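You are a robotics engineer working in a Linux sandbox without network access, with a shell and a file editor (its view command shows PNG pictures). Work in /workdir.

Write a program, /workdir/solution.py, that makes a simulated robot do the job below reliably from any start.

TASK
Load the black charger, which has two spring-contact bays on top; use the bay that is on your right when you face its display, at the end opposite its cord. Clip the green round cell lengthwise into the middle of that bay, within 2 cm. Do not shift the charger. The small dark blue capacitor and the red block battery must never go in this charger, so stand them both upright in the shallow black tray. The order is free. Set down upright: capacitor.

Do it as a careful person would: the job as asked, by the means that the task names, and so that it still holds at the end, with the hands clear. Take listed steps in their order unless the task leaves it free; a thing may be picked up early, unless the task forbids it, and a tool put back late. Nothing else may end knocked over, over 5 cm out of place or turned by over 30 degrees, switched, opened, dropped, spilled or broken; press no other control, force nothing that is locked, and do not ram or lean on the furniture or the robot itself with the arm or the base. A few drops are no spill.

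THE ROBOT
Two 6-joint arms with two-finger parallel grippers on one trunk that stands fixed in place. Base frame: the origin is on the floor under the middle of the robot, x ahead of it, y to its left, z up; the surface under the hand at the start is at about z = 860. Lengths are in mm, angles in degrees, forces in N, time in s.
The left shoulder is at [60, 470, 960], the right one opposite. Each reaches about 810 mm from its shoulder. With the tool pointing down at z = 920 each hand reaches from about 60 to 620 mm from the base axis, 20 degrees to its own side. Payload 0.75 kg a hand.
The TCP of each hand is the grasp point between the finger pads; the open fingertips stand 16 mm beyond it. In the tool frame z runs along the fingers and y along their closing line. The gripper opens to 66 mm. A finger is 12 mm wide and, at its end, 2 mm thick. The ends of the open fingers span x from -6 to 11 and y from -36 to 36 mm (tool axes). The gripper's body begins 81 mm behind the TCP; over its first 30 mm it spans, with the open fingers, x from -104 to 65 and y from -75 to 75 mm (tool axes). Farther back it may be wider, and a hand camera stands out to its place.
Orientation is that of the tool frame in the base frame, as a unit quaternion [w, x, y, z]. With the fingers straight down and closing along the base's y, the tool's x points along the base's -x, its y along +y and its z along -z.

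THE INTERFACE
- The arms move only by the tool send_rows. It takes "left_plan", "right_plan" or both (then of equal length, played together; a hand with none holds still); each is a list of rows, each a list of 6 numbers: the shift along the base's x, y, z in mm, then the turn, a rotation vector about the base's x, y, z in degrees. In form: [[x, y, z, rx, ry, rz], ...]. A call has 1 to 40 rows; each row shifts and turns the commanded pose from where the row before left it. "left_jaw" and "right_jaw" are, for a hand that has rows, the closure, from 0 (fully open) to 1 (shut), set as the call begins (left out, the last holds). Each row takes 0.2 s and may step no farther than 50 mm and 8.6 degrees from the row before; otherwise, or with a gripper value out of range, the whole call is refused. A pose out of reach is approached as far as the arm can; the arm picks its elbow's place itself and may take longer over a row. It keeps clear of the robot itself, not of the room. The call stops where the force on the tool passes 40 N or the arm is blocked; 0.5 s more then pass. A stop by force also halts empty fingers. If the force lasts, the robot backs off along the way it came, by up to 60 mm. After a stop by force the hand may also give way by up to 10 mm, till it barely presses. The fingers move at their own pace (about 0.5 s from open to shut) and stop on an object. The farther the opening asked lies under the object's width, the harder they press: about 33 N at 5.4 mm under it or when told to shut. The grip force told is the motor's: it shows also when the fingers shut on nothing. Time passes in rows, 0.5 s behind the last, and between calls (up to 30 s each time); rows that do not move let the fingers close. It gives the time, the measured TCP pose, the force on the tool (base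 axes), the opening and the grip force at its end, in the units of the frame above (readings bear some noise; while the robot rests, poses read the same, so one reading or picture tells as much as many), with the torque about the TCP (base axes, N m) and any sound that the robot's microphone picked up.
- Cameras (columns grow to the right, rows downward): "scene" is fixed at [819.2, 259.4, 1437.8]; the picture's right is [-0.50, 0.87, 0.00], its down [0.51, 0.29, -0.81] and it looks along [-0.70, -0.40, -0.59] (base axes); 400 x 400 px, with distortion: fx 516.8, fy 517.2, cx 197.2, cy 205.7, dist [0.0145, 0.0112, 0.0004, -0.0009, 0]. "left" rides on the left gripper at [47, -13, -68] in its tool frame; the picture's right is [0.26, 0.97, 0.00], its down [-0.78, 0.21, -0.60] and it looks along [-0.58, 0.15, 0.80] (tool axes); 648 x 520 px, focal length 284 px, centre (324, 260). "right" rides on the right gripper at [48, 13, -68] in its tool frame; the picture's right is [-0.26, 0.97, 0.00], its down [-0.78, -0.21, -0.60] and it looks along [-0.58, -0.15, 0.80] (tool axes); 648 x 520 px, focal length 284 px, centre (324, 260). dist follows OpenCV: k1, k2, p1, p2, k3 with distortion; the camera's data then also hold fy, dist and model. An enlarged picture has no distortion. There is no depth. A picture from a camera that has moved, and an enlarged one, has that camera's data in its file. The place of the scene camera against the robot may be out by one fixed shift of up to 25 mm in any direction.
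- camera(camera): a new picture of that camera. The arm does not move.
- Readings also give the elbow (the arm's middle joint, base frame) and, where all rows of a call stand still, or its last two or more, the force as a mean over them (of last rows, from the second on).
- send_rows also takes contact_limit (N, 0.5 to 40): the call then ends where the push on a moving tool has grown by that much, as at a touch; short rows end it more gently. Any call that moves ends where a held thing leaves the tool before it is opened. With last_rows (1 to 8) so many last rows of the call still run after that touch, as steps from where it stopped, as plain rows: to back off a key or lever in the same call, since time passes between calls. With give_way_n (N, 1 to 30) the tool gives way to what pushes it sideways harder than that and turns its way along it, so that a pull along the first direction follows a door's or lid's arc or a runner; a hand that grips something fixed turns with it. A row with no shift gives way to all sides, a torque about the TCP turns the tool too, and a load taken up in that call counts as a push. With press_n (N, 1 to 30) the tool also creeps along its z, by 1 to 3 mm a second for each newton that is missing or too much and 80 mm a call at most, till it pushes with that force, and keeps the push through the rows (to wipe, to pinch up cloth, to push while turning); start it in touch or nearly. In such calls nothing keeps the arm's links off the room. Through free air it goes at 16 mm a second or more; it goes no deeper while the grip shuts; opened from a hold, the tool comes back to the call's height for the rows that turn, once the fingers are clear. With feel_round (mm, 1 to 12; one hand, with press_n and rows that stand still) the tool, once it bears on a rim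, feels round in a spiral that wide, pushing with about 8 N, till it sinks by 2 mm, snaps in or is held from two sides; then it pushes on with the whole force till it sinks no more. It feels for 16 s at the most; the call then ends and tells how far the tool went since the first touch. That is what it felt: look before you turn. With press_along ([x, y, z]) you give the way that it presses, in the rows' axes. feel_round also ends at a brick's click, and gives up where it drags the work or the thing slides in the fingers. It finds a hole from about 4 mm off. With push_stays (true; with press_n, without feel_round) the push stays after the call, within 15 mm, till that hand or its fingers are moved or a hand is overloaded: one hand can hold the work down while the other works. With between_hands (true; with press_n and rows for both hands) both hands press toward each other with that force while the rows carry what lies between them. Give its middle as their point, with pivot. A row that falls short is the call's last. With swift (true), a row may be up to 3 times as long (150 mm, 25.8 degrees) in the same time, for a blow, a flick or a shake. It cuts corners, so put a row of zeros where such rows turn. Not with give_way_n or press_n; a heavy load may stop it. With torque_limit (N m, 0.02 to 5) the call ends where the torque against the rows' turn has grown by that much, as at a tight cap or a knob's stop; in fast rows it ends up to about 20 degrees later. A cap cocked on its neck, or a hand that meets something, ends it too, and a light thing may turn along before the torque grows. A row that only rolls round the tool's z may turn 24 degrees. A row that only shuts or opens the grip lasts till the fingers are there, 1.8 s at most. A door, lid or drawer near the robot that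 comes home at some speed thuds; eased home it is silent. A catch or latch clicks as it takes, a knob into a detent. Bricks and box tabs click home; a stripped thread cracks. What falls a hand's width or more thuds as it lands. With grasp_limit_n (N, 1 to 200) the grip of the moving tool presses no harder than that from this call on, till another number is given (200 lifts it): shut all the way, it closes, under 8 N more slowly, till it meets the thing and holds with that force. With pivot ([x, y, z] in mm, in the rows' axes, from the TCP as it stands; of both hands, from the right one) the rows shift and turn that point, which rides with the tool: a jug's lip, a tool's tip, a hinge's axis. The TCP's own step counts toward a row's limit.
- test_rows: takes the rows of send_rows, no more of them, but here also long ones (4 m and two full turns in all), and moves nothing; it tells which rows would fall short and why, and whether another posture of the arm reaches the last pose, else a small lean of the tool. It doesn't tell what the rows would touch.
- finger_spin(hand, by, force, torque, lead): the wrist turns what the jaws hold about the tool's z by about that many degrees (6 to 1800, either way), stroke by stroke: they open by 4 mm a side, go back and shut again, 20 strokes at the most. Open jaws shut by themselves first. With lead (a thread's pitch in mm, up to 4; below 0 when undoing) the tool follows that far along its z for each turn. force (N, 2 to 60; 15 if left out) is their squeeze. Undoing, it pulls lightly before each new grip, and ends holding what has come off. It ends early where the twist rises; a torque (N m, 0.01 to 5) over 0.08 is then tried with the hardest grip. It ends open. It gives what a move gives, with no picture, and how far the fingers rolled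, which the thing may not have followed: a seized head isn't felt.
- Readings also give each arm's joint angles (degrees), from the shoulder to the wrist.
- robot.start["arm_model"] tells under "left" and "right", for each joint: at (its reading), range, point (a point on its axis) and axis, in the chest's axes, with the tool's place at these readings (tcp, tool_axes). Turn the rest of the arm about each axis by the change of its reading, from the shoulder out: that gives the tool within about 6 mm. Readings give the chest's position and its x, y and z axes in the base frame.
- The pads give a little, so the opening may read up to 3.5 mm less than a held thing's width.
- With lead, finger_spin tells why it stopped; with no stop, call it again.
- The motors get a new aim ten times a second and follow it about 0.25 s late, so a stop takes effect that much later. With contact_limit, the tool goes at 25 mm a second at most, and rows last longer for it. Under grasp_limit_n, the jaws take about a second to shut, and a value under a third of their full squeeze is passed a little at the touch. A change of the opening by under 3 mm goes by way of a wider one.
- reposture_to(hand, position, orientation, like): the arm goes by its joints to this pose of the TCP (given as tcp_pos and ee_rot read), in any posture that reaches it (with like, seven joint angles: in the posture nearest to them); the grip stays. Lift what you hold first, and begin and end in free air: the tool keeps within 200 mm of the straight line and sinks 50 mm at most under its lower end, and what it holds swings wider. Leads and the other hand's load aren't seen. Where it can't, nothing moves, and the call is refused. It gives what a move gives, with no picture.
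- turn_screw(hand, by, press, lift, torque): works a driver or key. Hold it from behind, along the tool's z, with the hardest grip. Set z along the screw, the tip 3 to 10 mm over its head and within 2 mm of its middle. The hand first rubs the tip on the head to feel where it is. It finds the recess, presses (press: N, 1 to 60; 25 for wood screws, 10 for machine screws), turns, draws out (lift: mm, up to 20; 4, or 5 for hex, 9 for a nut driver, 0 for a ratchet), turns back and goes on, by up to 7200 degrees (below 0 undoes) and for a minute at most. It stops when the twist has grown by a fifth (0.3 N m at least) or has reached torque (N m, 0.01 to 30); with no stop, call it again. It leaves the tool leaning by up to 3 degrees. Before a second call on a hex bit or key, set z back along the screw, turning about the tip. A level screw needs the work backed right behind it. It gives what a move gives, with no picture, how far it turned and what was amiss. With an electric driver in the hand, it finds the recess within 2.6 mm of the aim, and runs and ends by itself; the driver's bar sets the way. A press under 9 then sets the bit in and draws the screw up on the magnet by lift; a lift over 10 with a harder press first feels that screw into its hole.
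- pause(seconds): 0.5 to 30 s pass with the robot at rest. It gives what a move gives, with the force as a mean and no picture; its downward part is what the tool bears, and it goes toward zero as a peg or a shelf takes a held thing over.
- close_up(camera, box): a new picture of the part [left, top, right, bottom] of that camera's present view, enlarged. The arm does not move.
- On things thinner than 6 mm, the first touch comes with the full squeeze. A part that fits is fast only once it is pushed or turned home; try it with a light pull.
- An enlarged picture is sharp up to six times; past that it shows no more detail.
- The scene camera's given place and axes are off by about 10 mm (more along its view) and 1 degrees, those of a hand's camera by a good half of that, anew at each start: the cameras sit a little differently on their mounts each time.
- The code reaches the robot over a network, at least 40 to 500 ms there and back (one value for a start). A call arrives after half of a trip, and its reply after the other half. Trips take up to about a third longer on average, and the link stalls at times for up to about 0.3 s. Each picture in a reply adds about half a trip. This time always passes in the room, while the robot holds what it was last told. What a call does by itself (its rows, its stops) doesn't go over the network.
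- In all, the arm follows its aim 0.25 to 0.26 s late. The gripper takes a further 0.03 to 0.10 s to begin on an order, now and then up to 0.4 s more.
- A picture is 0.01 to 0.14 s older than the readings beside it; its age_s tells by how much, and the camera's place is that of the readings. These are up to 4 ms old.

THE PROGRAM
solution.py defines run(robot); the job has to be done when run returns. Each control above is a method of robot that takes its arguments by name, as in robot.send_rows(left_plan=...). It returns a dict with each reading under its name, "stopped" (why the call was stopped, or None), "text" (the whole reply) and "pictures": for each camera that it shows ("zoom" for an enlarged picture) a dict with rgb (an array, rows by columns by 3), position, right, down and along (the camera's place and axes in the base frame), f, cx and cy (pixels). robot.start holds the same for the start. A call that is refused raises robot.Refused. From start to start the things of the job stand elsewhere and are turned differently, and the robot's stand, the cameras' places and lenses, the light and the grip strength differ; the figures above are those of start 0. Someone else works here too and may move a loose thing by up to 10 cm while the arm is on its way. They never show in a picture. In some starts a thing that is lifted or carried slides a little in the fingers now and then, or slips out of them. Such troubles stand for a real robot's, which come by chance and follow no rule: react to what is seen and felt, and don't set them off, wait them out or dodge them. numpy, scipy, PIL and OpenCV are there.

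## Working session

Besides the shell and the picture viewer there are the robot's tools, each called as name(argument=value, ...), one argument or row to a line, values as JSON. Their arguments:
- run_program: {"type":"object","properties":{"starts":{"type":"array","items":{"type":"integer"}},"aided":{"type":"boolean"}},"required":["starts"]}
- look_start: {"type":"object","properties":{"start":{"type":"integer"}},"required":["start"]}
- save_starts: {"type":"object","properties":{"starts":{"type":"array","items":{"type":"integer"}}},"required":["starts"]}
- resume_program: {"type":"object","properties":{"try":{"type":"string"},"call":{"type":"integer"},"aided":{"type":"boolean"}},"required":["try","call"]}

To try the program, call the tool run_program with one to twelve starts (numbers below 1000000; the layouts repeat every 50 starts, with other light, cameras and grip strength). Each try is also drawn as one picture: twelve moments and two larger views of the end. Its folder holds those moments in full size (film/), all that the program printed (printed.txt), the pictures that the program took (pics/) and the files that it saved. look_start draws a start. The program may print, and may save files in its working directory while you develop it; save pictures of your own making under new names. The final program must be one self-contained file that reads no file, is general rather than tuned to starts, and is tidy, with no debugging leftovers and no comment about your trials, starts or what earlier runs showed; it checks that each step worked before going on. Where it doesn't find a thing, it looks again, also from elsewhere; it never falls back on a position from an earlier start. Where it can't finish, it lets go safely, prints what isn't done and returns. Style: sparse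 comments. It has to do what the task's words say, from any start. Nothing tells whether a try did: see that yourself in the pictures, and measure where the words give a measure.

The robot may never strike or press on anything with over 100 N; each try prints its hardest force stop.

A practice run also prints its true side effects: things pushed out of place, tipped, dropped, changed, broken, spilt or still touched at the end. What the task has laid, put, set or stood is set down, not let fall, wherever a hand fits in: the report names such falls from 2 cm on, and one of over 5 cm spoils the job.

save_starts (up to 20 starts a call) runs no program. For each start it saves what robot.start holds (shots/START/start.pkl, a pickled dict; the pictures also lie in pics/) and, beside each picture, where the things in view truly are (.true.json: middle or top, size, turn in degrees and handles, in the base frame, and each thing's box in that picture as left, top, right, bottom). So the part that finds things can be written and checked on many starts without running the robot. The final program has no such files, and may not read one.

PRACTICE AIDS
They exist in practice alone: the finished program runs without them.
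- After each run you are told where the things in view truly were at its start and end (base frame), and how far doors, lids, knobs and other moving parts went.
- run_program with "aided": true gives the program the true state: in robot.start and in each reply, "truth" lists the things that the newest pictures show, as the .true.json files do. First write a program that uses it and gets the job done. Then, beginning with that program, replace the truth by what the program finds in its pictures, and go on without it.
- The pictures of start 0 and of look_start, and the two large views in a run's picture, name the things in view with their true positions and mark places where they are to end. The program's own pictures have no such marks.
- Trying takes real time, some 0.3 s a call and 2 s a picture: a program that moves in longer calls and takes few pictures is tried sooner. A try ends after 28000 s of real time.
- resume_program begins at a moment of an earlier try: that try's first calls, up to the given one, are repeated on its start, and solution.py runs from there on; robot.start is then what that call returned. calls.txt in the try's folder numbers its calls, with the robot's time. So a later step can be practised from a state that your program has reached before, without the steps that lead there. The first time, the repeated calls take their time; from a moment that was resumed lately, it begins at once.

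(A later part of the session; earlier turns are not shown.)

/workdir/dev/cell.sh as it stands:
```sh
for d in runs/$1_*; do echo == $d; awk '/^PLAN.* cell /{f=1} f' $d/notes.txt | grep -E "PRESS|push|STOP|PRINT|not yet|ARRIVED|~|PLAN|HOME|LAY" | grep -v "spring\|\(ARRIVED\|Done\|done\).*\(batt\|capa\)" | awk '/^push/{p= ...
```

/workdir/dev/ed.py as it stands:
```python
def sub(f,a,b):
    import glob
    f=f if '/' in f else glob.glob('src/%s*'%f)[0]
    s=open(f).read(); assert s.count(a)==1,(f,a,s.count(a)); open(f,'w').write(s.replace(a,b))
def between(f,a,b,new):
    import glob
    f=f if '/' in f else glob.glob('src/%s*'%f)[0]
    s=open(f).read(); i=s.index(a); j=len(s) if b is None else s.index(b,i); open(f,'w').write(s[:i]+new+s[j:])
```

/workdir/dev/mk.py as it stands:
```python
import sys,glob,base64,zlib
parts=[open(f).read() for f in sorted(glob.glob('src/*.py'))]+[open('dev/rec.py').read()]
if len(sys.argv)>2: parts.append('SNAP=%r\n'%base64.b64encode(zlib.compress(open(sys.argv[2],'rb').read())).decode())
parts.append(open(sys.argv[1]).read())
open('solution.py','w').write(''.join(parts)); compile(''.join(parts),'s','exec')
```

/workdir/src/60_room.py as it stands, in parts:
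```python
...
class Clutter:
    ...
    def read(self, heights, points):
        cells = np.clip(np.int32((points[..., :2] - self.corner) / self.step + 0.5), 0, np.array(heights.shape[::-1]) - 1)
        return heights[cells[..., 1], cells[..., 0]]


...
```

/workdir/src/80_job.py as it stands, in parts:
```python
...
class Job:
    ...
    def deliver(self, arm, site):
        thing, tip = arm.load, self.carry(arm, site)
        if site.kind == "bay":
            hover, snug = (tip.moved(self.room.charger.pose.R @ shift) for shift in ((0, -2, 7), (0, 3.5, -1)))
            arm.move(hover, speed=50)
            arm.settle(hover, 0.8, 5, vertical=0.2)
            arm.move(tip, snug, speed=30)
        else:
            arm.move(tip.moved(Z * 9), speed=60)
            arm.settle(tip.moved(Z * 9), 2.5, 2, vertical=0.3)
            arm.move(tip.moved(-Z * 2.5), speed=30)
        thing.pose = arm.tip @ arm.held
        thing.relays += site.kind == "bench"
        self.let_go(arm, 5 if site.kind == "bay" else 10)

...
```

run_program(
  starts=[5,9,15,38,34,33],
  aided=true,
)

```text
start 5: the program ran to its end; ended at 173 s after 108 calls; force stops 0; side effects: none; picture: runs/025_start5/film.png
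truly, at the start (base frame, mm): rechargeable cell middle [318.0, -140.0, 867.0], turned 0.0 degrees; right charger bay top [448.0, 0.0, 896.0], turned 0.0 degrees; capacitor middle [440.0, 116.0, 875.0], turned -25.0 degrees; antistatic tray top [380.0, -250.0, 863.0], turned 0.0 degrees; block battery middle [295.0, 198.0, 884.0], turned 110.0 degrees; antistatic tray middle [380.0, -250.0, 871.0], turned 0.0 degrees; left contact spring middle [413.0, -25.0, 903.0], slid to -0.0 (shut 0.0, open 3.0); cell charger middle [430.0, 0.0, 883.0], turned 0.0 degrees; right contact spring middle [448.0, -25.0, 903.0], slid to -0.0 (shut 0.0, open 3.0); cell charger cord middle [459.0, 154.0, 876.0]; cell charger plug middle [440.0, 250.0, 881.0], turned 0.0 degrees; antistatic brush middle [490.0, 170.0, 868.0], turned 0.0 degrees; supply lead plug middle [538.0, -50.0, 863.0], turned -90.0 degrees; four-port controller board middle [576.0, -374.0, 882.0], turned -90.0 degrees; cleaning cloth middle [318.0, 318.0, 861.0]; fan push switch middle [630.0, -341.0, 903.0], slid to -0.0 (shut 0.0, open 3.0)
truly, at the end (base frame, mm): rechargeable cell middle [449.0, 1.0, 903.0], turned 0.0 degrees; right charger bay top [448.0, 0.0, 896.0], turned 0.0 degrees; capacitor middle [440.0, 116.0, 875.0], turned -25.0 degrees; antistatic tray top [380.0, -250.0, 863.0], turned 0.0 degrees; block battery middle [295.0, 198.0, 884.0], turned 110.0 degrees; cleaning cloth middle [318.0, 318.0, 861.0]; antistatic tray middle [380.0, -250.0, 871.0], turned 0.0 degrees; cell charger plug middle [440.0, 250.0, 881.0], turned 0.0 degrees; four-port controller board middle [576.0, -374.0, 882.0], turned -90.0 degrees; cell charger cord middle [459.0, 154.0, 876.0]; antistatic brush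 middle [490.0, 170.0, 868.0], turned 0.0 degrees; blue audio board middle [535.0, 232.0, 865.0], turned -98.0 degrees; card loader board middle [590.0, -513.0, 882.0], turned -88.0 degrees; fan push switch middle [630.0, -341.0, 903.0], slid to -0.0 (shut 0.0, open 3.0); disc hub middle [620.0, -503.0, 919.0], turned to -0.0 degrees (shut 0.0, open 360.0); left contact spring middle [413.0, -25.0, 903.0], slid to -0.0 (shut 0.0, open 3.0)
truly, parts that move: left contact spring slides from 0 (shut) to 3 (open) mm: -0 at the start, -0 to -0 on the way, -0 at the end; right contact spring slides from 0 (shut) to 3 (open) mm: -0 at the start, -0 to 1.2 on the way, 1.1 at the end; fan push switch slides from 0 (shut) to 3 (open) mm: -0 at the start, -0 to -0 on the way, -0 at the end; ultrasonic bath power switch turns from -12 (shut) to 12 (open) degrees: -12 at the start, -12 to -12 on the way, -12 at the end; disc hub turns from 0 (shut) to 360 (open) degrees: -0 at the start, -0 to -0 on the way, -0 at the end; fan rotor turns from 0 (shut) to 360 (open) degrees: 0 at the start, 0 to 0 on the way, 0 at the end; bath start button slides from 0 (shut) to 2 (open) mm: -0 at the start, -0 to -0 on the way, -0 at the end
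Done: the cell in the charger

start 9: the program ran to its end; ended at 150 s after 105 calls; force stops 0; side effects: none; picture: runs/025_start9/film.png
truly, at the start (base frame, mm): rechargeable cell middle [392.0, -119.0, 867.0], turned 0.0 degrees; right charger bay top [498.0, 0.0, 896.0], turned 0.0 degrees; capacitor middle [459.0, 125.0, 875.0], turned -2.0 degrees; antistatic tray top [430.0, -250.0, 863.0], turned 0.0 degrees; block battery middle [422.0, 214.0, 884.0], turned -89.0 degrees; antistatic tray middle [430.0, -250.0, 871.0], turned 0.0 degrees; left contact spring middle [463.0, -25.0, 903.0], slid to -0.0 (shut 0.0, open 3.0); cell charger middle [480.0, 0.0, 883.0], turned 0.0 degrees; cell charger cord middle [501.0, 152.0, 878.0]; cell charger plug middle [490.0, 250.0, 881.0], turned 0.0 degrees; cleaning cloth middle [368.0, 318.0, 861.0]; antistatic brush middle [540.0, 170.0, 868.0], turned 0.0 degrees; four-port controller board middle [626.0, -374.0, 882.0], turned -90.0 degrees; supply lead plug middle [588.0, -50.0, 863.0], turned -90.0 degrees; fan push switch middle [680.0, -341.0, 903.0], slid to -0.0 (shut 0.0, open 3.0); blue audio board middle [585.0, 232.0, 865.0], turned -98.0 degrees
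truly, at the end (base frame, mm): rechargeable cell middle [499.0, 1.0, 903.0], turned 0.0 degrees; right charger bay top [498.0, 1.0, 896.0], turned 0.0 degrees; capacitor middle [459.0, 125.0, 875.0], turned -2.0 degrees; antistatic tray top [430.0, -250.0, 863.0], turned 0.0 degrees; block battery middle [422.0, 214.0, 884.0], turned -89.0 degrees; cleaning cloth middle [368.0, 318.0, 861.0]; antistatic tray middle [430.0, -250.0, 871.0], turned 0.0 degrees; cell charger plug middle [490.0, 250.0, 881.0], turned 0.0 degrees; lab beaker middle [575.0, 390.0, 907.0], turned -90.0 degrees; jug of flux cleaner middle [555.0, 500.0, 923.0], turned 0.0 degrees; cell charger cord middle [501.0, 153.0, 878.0]; antistatic brush middle [540.0, 170.0, 868.0], turned 0.0 degrees; four-port controller board middle [626.0, -374.0, 882.0], turned -90.0 degrees; blue audio board middle [585.0, 232.0, 865.0], turned -98.0 degrees; left contact spring middle [463.0, -25.0, 903.0], slid to -0.0 (shut 0.0, open 3.0); card loader board middle [640.0, -513.0, 882.0], turned -88.0 degrees
truly, parts that move: left contact spring slides from 0 (shut) to 3 (open) mm: -0 at the start, -0 to -0 on the way, -0 at the end; fan push switch slides from 0 (shut) to 3 (open) mm: -0 at the start, -0 to -0 on the way, -0 at the end; bath start button slides from 0 (shut) to 2 (open) mm: -0 at the start, -0 to -0 on the way, -0 at the end; ultrasonic bath power switch turns from -12 (shut) to 12 (open) degrees: -12 at the start, -12 to -12 on the way, -12 at the end; right contact spring slides from 0 (shut) to 3 (open) mm: -0 at the start, -0 to 1.2 on the way, 1.1 at the end; disc hub turns from 0 (shut) to 360 (open) degrees: -0 at the start, -0 to -0 on the way, -0 at the end; fan rotor turns from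 0 (shut) to 360 (open) degrees: 0 at the start, 0 to 0 on the way, 0 at the end; voltage dial turns from 0 (shut) to 240 (open) degrees: 0 at the start, 0 to 0 on the way, 0 at the end
Done: the cell in the charger

start 15: the program ran to its end; ended at 154 s after 105 calls; force stops 0; side effects: none; picture: runs/025_start15/film.png
truly, at the start (base frame, mm): rechargeable cell middle [321.0, -70.0, 867.0], turned 0.0 degrees; right charger bay top [498.0, 0.0, 896.0], turned 0.0 degrees; capacitor middle [429.0, 101.0, 875.0], turned 2.0 degrees; antistatic tray top [430.0, -250.0, 863.0], turned 0.0 degrees; block battery middle [339.0, 179.0, 884.0], turned -104.0 degrees; antistatic tray middle [430.0, -250.0, 871.0], turned 0.0 degrees; left contact spring middle [463.0, -25.0, 903.0], slid to -0.0 (shut 0.0, open 3.0); cell charger middle [480.0, 0.0, 883.0], turned 0.0 degrees; right contact spring middle [498.0, -25.0, 903.0], slid to -0.0 (shut 0.0, open 3.0); cell charger cord middle [501.0, 152.0, 878.0]; cleaning cloth middle [368.0, 318.0, 861.0]; cell charger plug middle [490.0, 250.0, 881.0], turned 0.0 degrees; antistatic brush middle [540.0, 170.0, 868.0], turned 0.0 degrees; supply lead plug middle [588.0, -50.0, 863.0], turned -90.0 degrees; four-port controller board middle [626.0, -374.0, 882.0], turned -90.0 degrees; fan push switch middle [680.0, -341.0, 903.0], slid to -0.0 (shut 0.0, open 3.0)
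truly, at the end (base frame, mm): rechargeable cell middle [497.0, 2.0, 903.0], turned 1.0 degrees; right charger bay top [498.0, 2.0, 896.0], turned 1.0 degrees; capacitor middle [429.0, 101.0, 875.0], turned 2.0 degrees; antistatic tray top [430.0, -250.0, 863.0], turned 0.0 degrees; block battery middle [339.0, 179.0, 884.0], turned -104.0 degrees; cleaning cloth middle [368.0, 318.0, 861.0]; antistatic tray middle [430.0, -250.0, 871.0], turned 0.0 degrees; cell charger cord middle [501.0, 153.0, 878.0]; four-port controller board middle [626.0, -374.0, 882.0], turned -90.0 degrees; left contact spring middle [463.0, -24.0, 903.0], slid to -0.0 (shut 0.0, open 3.0); card loader board middle [640.0, -513.0, 882.0], turned -88.0 degrees
truly, parts that move: left contact spring slides from 0 (shut) to 3 (open) mm: -0 at the start, -0 to -0 on the way, -0 at the end; right contact spring slides from 0 (shut) to 3 (open) mm: -0 at the start, -0 to 1.2 on the way, 1.2 at the end; fan push switch slides from 0 (shut) to 3 (open) mm: -0 at the start, -0 to -0 on the way, -0 at the end; bath start button slides from 0 (shut) to 2 (open) mm: -0 at the start, -0 to -0 on the way, -0 at the end; ultrasonic bath power switch turns from -12 (shut) to 12 (open) degrees: -12 at the start, -12 to -12 on the way, -12 at the end; voltage dial turns from 0 (shut) to 240 (open) degrees: 0 at the start, 0 to 0 on the way, 0 at the end; disc hub turns from 0 (shut) to 360 (open) degrees: -0 at the start, -0 to -0 on the way, -0 at the end; reset lever turns from 0 (shut) to 22 (open) degrees: -0 at the start, -0 to -0 on the way, -0 at the end
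Done: the cell in the charger

start 38: the program ran to its end; ended at 160 s after 115 calls; force stops 0; side effects: none; picture: runs/025_start38/film.png
truly, at the start (base frame, mm): rechargeable cell middle [381.0, -19.0, 867.0], turned 0.0 degrees; right charger bay top [498.0, 0.0, 896.0], turned 0.0 degrees; capacitor middle [285.0, 124.0, 875.0], turned 125.0 degrees; antistatic tray top [430.0, -250.0, 863.0], turned 0.0 degrees; block battery middle [359.0, 157.0, 884.0], turned 165.0 degrees; antistatic tray middle [430.0, -250.0, 871.0], turned 0.0 degrees; left contact spring middle [463.0, -25.0, 903.0], slid to -0.0 (shut 0.0, open 3.0); cell charger middle [480.0, 0.0, 883.0], turned 0.0 degrees; cell charger cord middle [501.0, 152.0, 878.0]; cleaning cloth middle [368.0, 318.0, 861.0]; cell charger plug middle [490.0, 250.0, 881.0], turned 0.0 degrees; four-port controller board middle [626.0, -374.0, 882.0], turned -90.0 degrees; supply lead plug middle [588.0, -50.0, 863.0], turned -90.0 degrees; antistatic brush middle [540.0, 170.0, 868.0], turned 0.0 degrees; fan push switch middle [680.0, -341.0, 903.0], slid to -0.0 (shut 0.0, open 3.0); printed fan bracket middle [700.0, -351.0, 890.0], turned -94.0 degrees
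truly, at the end (base frame, mm): rechargeable cell middle [499.0, 1.0, 903.0], turned 0.0 degrees; right charger bay top [498.0, 0.0, 896.0], turned 0.0 degrees; capacitor middle [285.0, 124.0, 875.0], turned 125.0 degrees; antistatic tray top [430.0, -250.0, 863.0], turned 0.0 degrees; block battery middle [359.0, 157.0, 884.0], turned 165.0 degrees; cleaning cloth middle [368.0, 318.0, 861.0]; antistatic tray middle [430.0, -250.0, 871.0], turned 0.0 degrees; cell charger plug middle [490.0, 250.0, 881.0], turned 0.0 degrees; cell charger cord middle [501.0, 152.0, 878.0]; antistatic brush middle [540.0, 170.0, 868.0], turned 0.0 degrees; four-port controller board middle [626.0, -374.0, 882.0], turned -90.0 degrees; blue audio board middle [585.0, 232.0, 865.0], turned -98.0 degrees; left contact spring middle [463.0, -25.0, 903.0], slid to -0.0 (shut 0.0, open 3.0); card loader board middle [640.0, -513.0, 882.0], turned -88.0 degrees
truly, parts that move: left contact spring slides from 0 (shut) to 3 (open) mm: -0 at the start, -0 to -0 on the way, -0 at the end; fan push switch slides from 0 (shut) to 3 (open) mm: -0 at the start, -0 to -0 on the way, -0 at the end; bath start button slides from 0 (shut) to 2 (open) mm: -0 at the start, -0 to -0 on the way, -0 at the end; ultrasonic bath power switch turns from -12 (shut) to 12 (open) degrees: -12 at the start, -12 to -12 on the way, -12 at the end; right contact spring slides from 0 (shut) to 3 (open) mm: -0 at the start, -0 to 1.3 on the way, 1.2 at the end; disc hub turns from 0 (shut) to 360 (open) degrees: -0 at the start, -0 to -0 on the way, -0 at the end
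Done: the cell in the charger

start 34: the program ran to its end; ended at 170 s after 106 calls; force stops 0; side effects: none; picture: runs/025_start34/film.png
truly, at the start (base frame, mm): rechargeable cell middle [412.0, 88.0, 867.0], turned 0.0 degrees; right charger bay top [498.0, 100.0, 896.0], turned 0.0 degrees; capacitor middle [406.0, 144.0, 875.0], turned -114.0 degrees; antistatic tray top [430.0, -150.0, 863.0], turned 0.0 degrees; block battery middle [406.0, 257.0, 884.0], turned 47.0 degrees; left contact spring middle [463.0, 75.0, 903.0], slid to -0.0 (shut 0.0, open 3.0); cell charger middle [480.0, 100.0, 883.0], turned 0.0 degrees; right contact spring middle [498.0, 75.0, 903.0], slid to -0.0 (shut 0.0, open 3.0); cell charger cord middle [501.0, 252.0, 878.0]; antistatic tray middle [430.0, -150.0, 871.0], turned 0.0 degrees; cell charger plug middle [490.0, 350.0, 881.0], turned 0.0 degrees; antistatic brush middle [540.0, 270.0, 868.0], turned 0.0 degrees; cleaning cloth middle [368.0, 418.0, 861.0]; supply lead plug middle [588.0, 50.0, 863.0], turned -90.0 degrees; blue audio board middle [585.0, 332.0, 865.0], turned -98.0 degrees; supply lead middle [666.0, 149.0, 863.0]
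truly, at the end (base frame, mm): rechargeable cell middle [498.0, 101.0, 903.0], turned 1.0 degrees; right charger bay top [498.0, 101.0, 896.0], turned 0.0 degrees; capacitor middle [406.0, 144.0, 875.0], turned -114.0 degrees; antistatic tray top [430.0, -150.0, 863.0], turned 0.0 degrees; block battery middle [406.0, 257.0, 884.0], turned 47.0 degrees; cleaning cloth middle [368.0, 418.0, 861.0]; cell charger plug middle [490.0, 350.0, 881.0], turned 0.0 degrees; cell charger cord middle [501.0, 252.0, 878.0]; antistatic tray middle [430.0, -150.0, 871.0], turned 0.0 degrees; antistatic brush middle [540.0, 270.0, 868.0], turned 0.0 degrees; lab beaker middle [575.0, 490.0, 907.0], turned -90.0 degrees; blue audio board middle [585.0, 332.0, 865.0], turned -98.0 degrees; cell charger middle [480.0, 101.0, 883.0], turned 0.0 degrees; left contact spring middle [463.0, 75.0, 903.0], slid to -0.0 (shut 0.0, open 3.0); right contact spring middle [498.0, 74.0, 903.0], slid to 1.1 (shut 0.0, open 3.0); four-port controller board middle [626.0, -274.0, 882.0], turned -90.0 degrees
truly, parts that move: left contact spring slides from 0 (shut) to 3 (open) mm: -0 at the start, -0 to -0 on the way, -0 at the end; right contact spring slides from 0 (shut) to 3 (open) mm: -0 at the start, -0 to 1.2 on the way, 1.1 at the end; disc hub turns from 0 (shut) to 360 (open) degrees: -0 at the start, -0 to -0 on the way, -0 at the end; ultrasonic bath power switch turns from -12 (shut) to 12 (open) degrees: -12 at the start, -12 to -12 on the way, -12 at the end; fan push switch slides from 0 (shut) to 3 (open) mm: -0 at the start, -0 to -0 on the way, -0 at the end; output button slides from 0 (shut) to 2 (open) mm: -0 at the start, -0 to -0 on the way, -0 at the end
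Done: the cell in the charger

start 33: the program ran to its end; ended at 178 s after 131 calls; force stops 0; side effects: none; picture: runs/025_start33/film.png
truly, at the start (base frame, mm): rechargeable cell middle [490.0, -93.0, 867.0], turned 0.0 degrees; right charger bay top [498.0, 50.0, 896.0], turned 0.0 degrees; capacitor middle [412.0, 50.0, 875.0], turned -147.0 degrees; antistatic tray top [430.0, -200.0, 863.0], turned 0.0 degrees; block battery middle [425.0, 229.0, 884.0], turned -87.0 degrees; antistatic tray middle [430.0, -200.0, 871.0], turned 0.0 degrees; cell charger middle [480.0, 50.0, 883.0], turned 0.0 degrees; cell charger cord middle [501.0, 202.0, 878.0]; cell charger plug middle [490.0, 300.0, 881.0], turned 0.0 degrees; antistatic brush middle [540.0, 220.0, 868.0], turned 0.0 degrees; cleaning cloth middle [368.0, 368.0, 861.0]; supply lead plug middle [588.0, 0.0, 863.0], turned -90.0 degrees; four-port controller board middle [626.0, -324.0, 882.0], turned -90.0 degrees; fan push switch middle [680.0, -291.0, 903.0], slid to -0.0 (shut 0.0, open 3.0); blue audio board middle [585.0, 282.0, 865.0], turned -98.0 degrees; supply lead middle [666.0, 99.0, 863.0]
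truly, at the end (base frame, mm): rechargeable cell middle [496.0, 52.0, 903.0], turned 1.0 degrees; right charger bay top [498.0, 51.0, 896.0], turned 1.0 degrees; capacitor middle [412.0, 50.0, 875.0], turned -147.0 degrees; antistatic tray top [430.0, -200.0, 863.0], turned 0.0 degrees; block battery middle [425.0, 229.0, 884.0], turned -87.0 degrees; cleaning cloth middle [368.0, 368.0, 861.0]; cell charger plug middle [490.0, 300.0, 881.0], turned 0.0 degrees; antistatic tray middle [430.0, -200.0, 871.0], turned 0.0 degrees; cell charger cord middle [501.0, 203.0, 878.0]; antistatic brush middle [540.0, 220.0, 868.0], turned 0.0 degrees; blue audio board middle [585.0, 282.0, 865.0], turned -98.0 degrees; four-port controller board middle [626.0, -324.0, 882.0], turned -90.0 degrees; card loader board middle [640.0, -463.0, 882.0], turned -88.0 degrees; cell charger middle [480.0, 51.0, 883.0], turned 1.0 degrees; left contact spring middle [463.0, 26.0, 903.0], slid to -0.0 (shut 0.0, open 3.0); disc hub middle [670.0, -453.0, 919.0], turned to -0.0 degrees (shut 0.0, open 360.0)
truly, parts that move: fan push switch slides from 0 (shut) to 3 (open) mm: -0 at the start, -0 to -0 on the way, -0 at the end; ultrasonic bath power switch turns from -12 (shut) to 12 (open) degrees: -12 at the start, -12 to -12 on the way, -12 at the end; voltage dial turns from 0 (shut) to 240 (open) degrees: 0 at the start, 0 to 0 on the way, 0 at the end; left contact spring slides from 0 (shut) to 3 (open) mm: -0 at the start, -0 to -0 on the way, -0 at the end; right contact spring slides from 0 (shut) to 3 (open) mm: -0 at the start, -0 to 1.3 on the way, 1.1 at the end; disc hub turns from 0 (shut) to 360 (open) degrees: -0 at the start, -0 to -0 on the way, -0 at the end
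Done: the cell in the charger
```

```bash
cd /workdir; sh dev/cell.sh 025 | grep -v "PRINT Done\|rechargeable" | cut -c1-130; cp -r src dev/src_v3
```

```text
== runs/025_start15
PLAN 50 cell left open 30 [325.6 -69.1 861.4] y-89 p-19 r0 bay cost 5.0
 ~ 72 CHARGER 480 2 883 yaw 1.0 tilt 0
LAY 72 model [16.8 2.6 9.5] true [17. 1. 30.] [899.0, 926.0]
not yet 79 cell [16.8 2.2 6.5] [ -0.1 56.1 -11.7] true [17. 1. 25.] [895.0, 920.0]
PRESS 79 left [502.3 0.2 911.9] y-93 p-39 r4 stretch 551
 1 push 87 [501.1 -11.4 911.2] [ 3. -2.3 6.3] w 9.2 0.7 true [16. 0. 20.] HOME True [502.4 -13.9 911.9] rise 8.9
 ~ 93 CHARGER 481 2 883 yaw 1.0 tilt 0
 1 push 93 [501.7 15.1 911.1] [-3.9 2.9 7.2] w 8.1 1.7 true [16. 0. 20.] HOME True [502.1 14.1 911.9] rise 0.0
ARRIVED 104 cell [16.3 2.1 1.3] [-0.8 57.3 0.7] true [16. 0. 20.] [896.0, 910.0]
== runs/025_start33
PLAN 46 cell right open 22 [497.6 -98.1 863.3] y89 p0 r-14 bench cost 16.3
PLAN 51 cell right open 22 [496.7 -95.7 861.6] y90 p-10 r-4 bench cost 15.2
not yet 74 cell [-120.8 -46.6 -37.4] [40.6 40.4 -0. ] true [-121. -47. -16.] [860.0, 874.0]
PLAN 74 cell left open 30 [366.7 0.1 861.5] y44 p9 r-4 bay cost 3.7
 ~ 95 CHARGER 480 51 883 yaw 1.0 tilt 0
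LAY 95 model [16.6 1.9 7.8] true [16. 1. 29.] [899.0, 924.0]
not yet 102 cell [15.2 0.6 3. ] [ 0.7 56.1 -11.9] true [16. 1. 25.] [895.0, 921.0]
PRESS 102 left [501.4 45.6 911.2] y87 p29 r-4 stretch 547
 1 push 113 [501.4 38.4 910.1] [ 5.2 -4.9 9.4] w 8.9 0.3 true [17. 1. 20.] HOME True [501.7 31.7 911.2] rise 6.8
 1 push 119 [502.7 60.4 910.9] [ 3.2 -0.2 10.8] w 7.7 0.2 true [17. 1. 20.] HOME True [501.5 59.7 911.2] rise 0.0
ARRIVED 130 cell [15.7 0.7 -1.2] [-0.6 57.3 2. ] true [16. 1. 20.] [895.0, 911.0]
== runs/025_start34
PLAN 48 cell left open 22 [414.7 85.6 858. ] y91 p0 r-19 bay cost 5.3
LAY 73 model [18. 1.7 8.1] true [18. 2. 29.] [897.0, 926.0]
 ~ 74 CHARGER 480 101 883 yaw 0.0 tilt 0
not yet 80 cell [16.9 0.4 3.4] [-0.2 56.7 -8.5] true [18. 0. 25.] [893.0, 923.0]
PRESS 80 left [497.8 98.6 910.5] y90 p19 r0 stretch 550
 1 push 88 [497.6 85.9 909.6] [12.1 -9.6 9.9] w 8.2 0.5 true [18. 0. 20.] HOME True [498.4 84.8 910.5] rise 7.2
 1 push 94 [498.1 113.8 908.8] [0.1 1.8 8.2] w 8.8 1.4 true [18. 0. 20.] HOME True [497.8 112.8 910.5] rise 0.0
ARRIVED 105 cell [17.3 0.8 -3.3] [-1.1 57.3 1.9] true [18. 0. 20.] [893.0, 912.0]
== runs/025_start38
PLAN 46 cell left open 30 [386.8 -30.1 863.5] y89 p0 r-14 bay cost 13.6
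PLAN 52 cell left open 30 [385.9 -19. 863.7] y87 p19 r-4 bay cost 5.7
LAY 80 model [19.6 1.3 7.8] true [19. 1. 28.] [898.0, 925.0]
not yet 87 cell [19.3 0.4 5.6] [ 0.4 56.3 -10.5] true [19. 1. 25.] [895.0, 921.0]
PRESS 87 left [502.3 -3.8 911.9] y85 p39 r-4 stretch 556
 2 push 97 [501.1 -16.5 911.7] [ 9.8 -9.3 16. ] w 7.4 0.1 true [19. 1. 20.] HOME True [502.1 -17.7 911.9] rise 8.6
 1 push 103 [502.3 11.1 912.1] [ 7.3 -3.3 11.2] w 7.2 0.1 true [19. 1. 20.] HOME True [502.3 10.3 911.9] rise 0.0
ARRIVED 114 cell [19.3 0.8 2. ] [ 0.1 57.3 2.2] true [19. 1. 20.] [896.0, 910.0]
== runs/025_start5
PLAN 51 cell right open 30 [ 324.9 -138. 863.1] y93 p-30 r-5 bay cost 6.7
LAY 75 model [18.6 2.7 10.2] true [19. 2. 31.] [900.0, 927.0]
not yet 82 cell [17.8 0.1 4.7] [ 1.1 55.3 -14.9] true [19. 1. 25.] [895.0, 921.0]
PRESS 82 right [450. -1.1 910.3] y93 p-19 r-10 stretch 551
 2 push 91 [448.9 -17.4 909.5] [ 7.8 5.1 11.5] w 9.0 1.2 true [19. 1. 20.] HOME True [449.6 -15.7 910.3] rise 9.0
 1 push 96 [449.4 13.2 909.6] [-7.7 -8.4 5.4] w 8.0 1.5 true [19. 0. 20.] HOME True [449.6 12.3 910.3] rise 0.0
ARRIVED 107 cell [18.8 0.3 0.8] [ 0.6 57.2 -2.8] true [19. 1. 20.] [896.0, 910.0]
== runs/025_start9
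PLAN 51 cell left open 30 [ 396.9 -116.8 864. ] y-98 p-28 r14 bay cost 8.7
 ~ 71 CHARGER 480 1 883 yaw 0.0 tilt 0
LAY 71 model [17.5 2.3 5.8] true [18. 0. 26.] [895.0, 922.0]
not yet 78 cell [17.6 2.5 6. ] [ 0.6 56.1 -11.7] true [18. 1. 25.] [895.0, 921.0]
PRESS 78 left [500.1 -3.5 911.9] y-94 p-39 r4 stretch 553
 1 push 87 [499.5 -12.9 911.8] [ 4.4 -5.1 6. ] w 7.5 0.6 true [19. 0. 20.] HOME True [499.3 -16.9 911.9] rise 8.9
 1 push 93 [497.5 10.2 912.1] [ 1.4 -2.9 7.6] w 9.0 0.6 true [19. 0. 20.] HOME True [499.3 11.1 911.9] rise 0.0
ARRIVED 104 cell [18.6 2.5 1.1] [-0. 57.3 0.9] true [19. 0. 20.] [895.0, 911.0]
```

```bash
cd /workdir && python3 - <<'E'
exec(open('dev/ed.py').read())
sub('80','(0, 3.5, -1)','(0, 2.8, -1)')
E
python3 dev/mk.py dev/none.py
```

```text
(no output)
```

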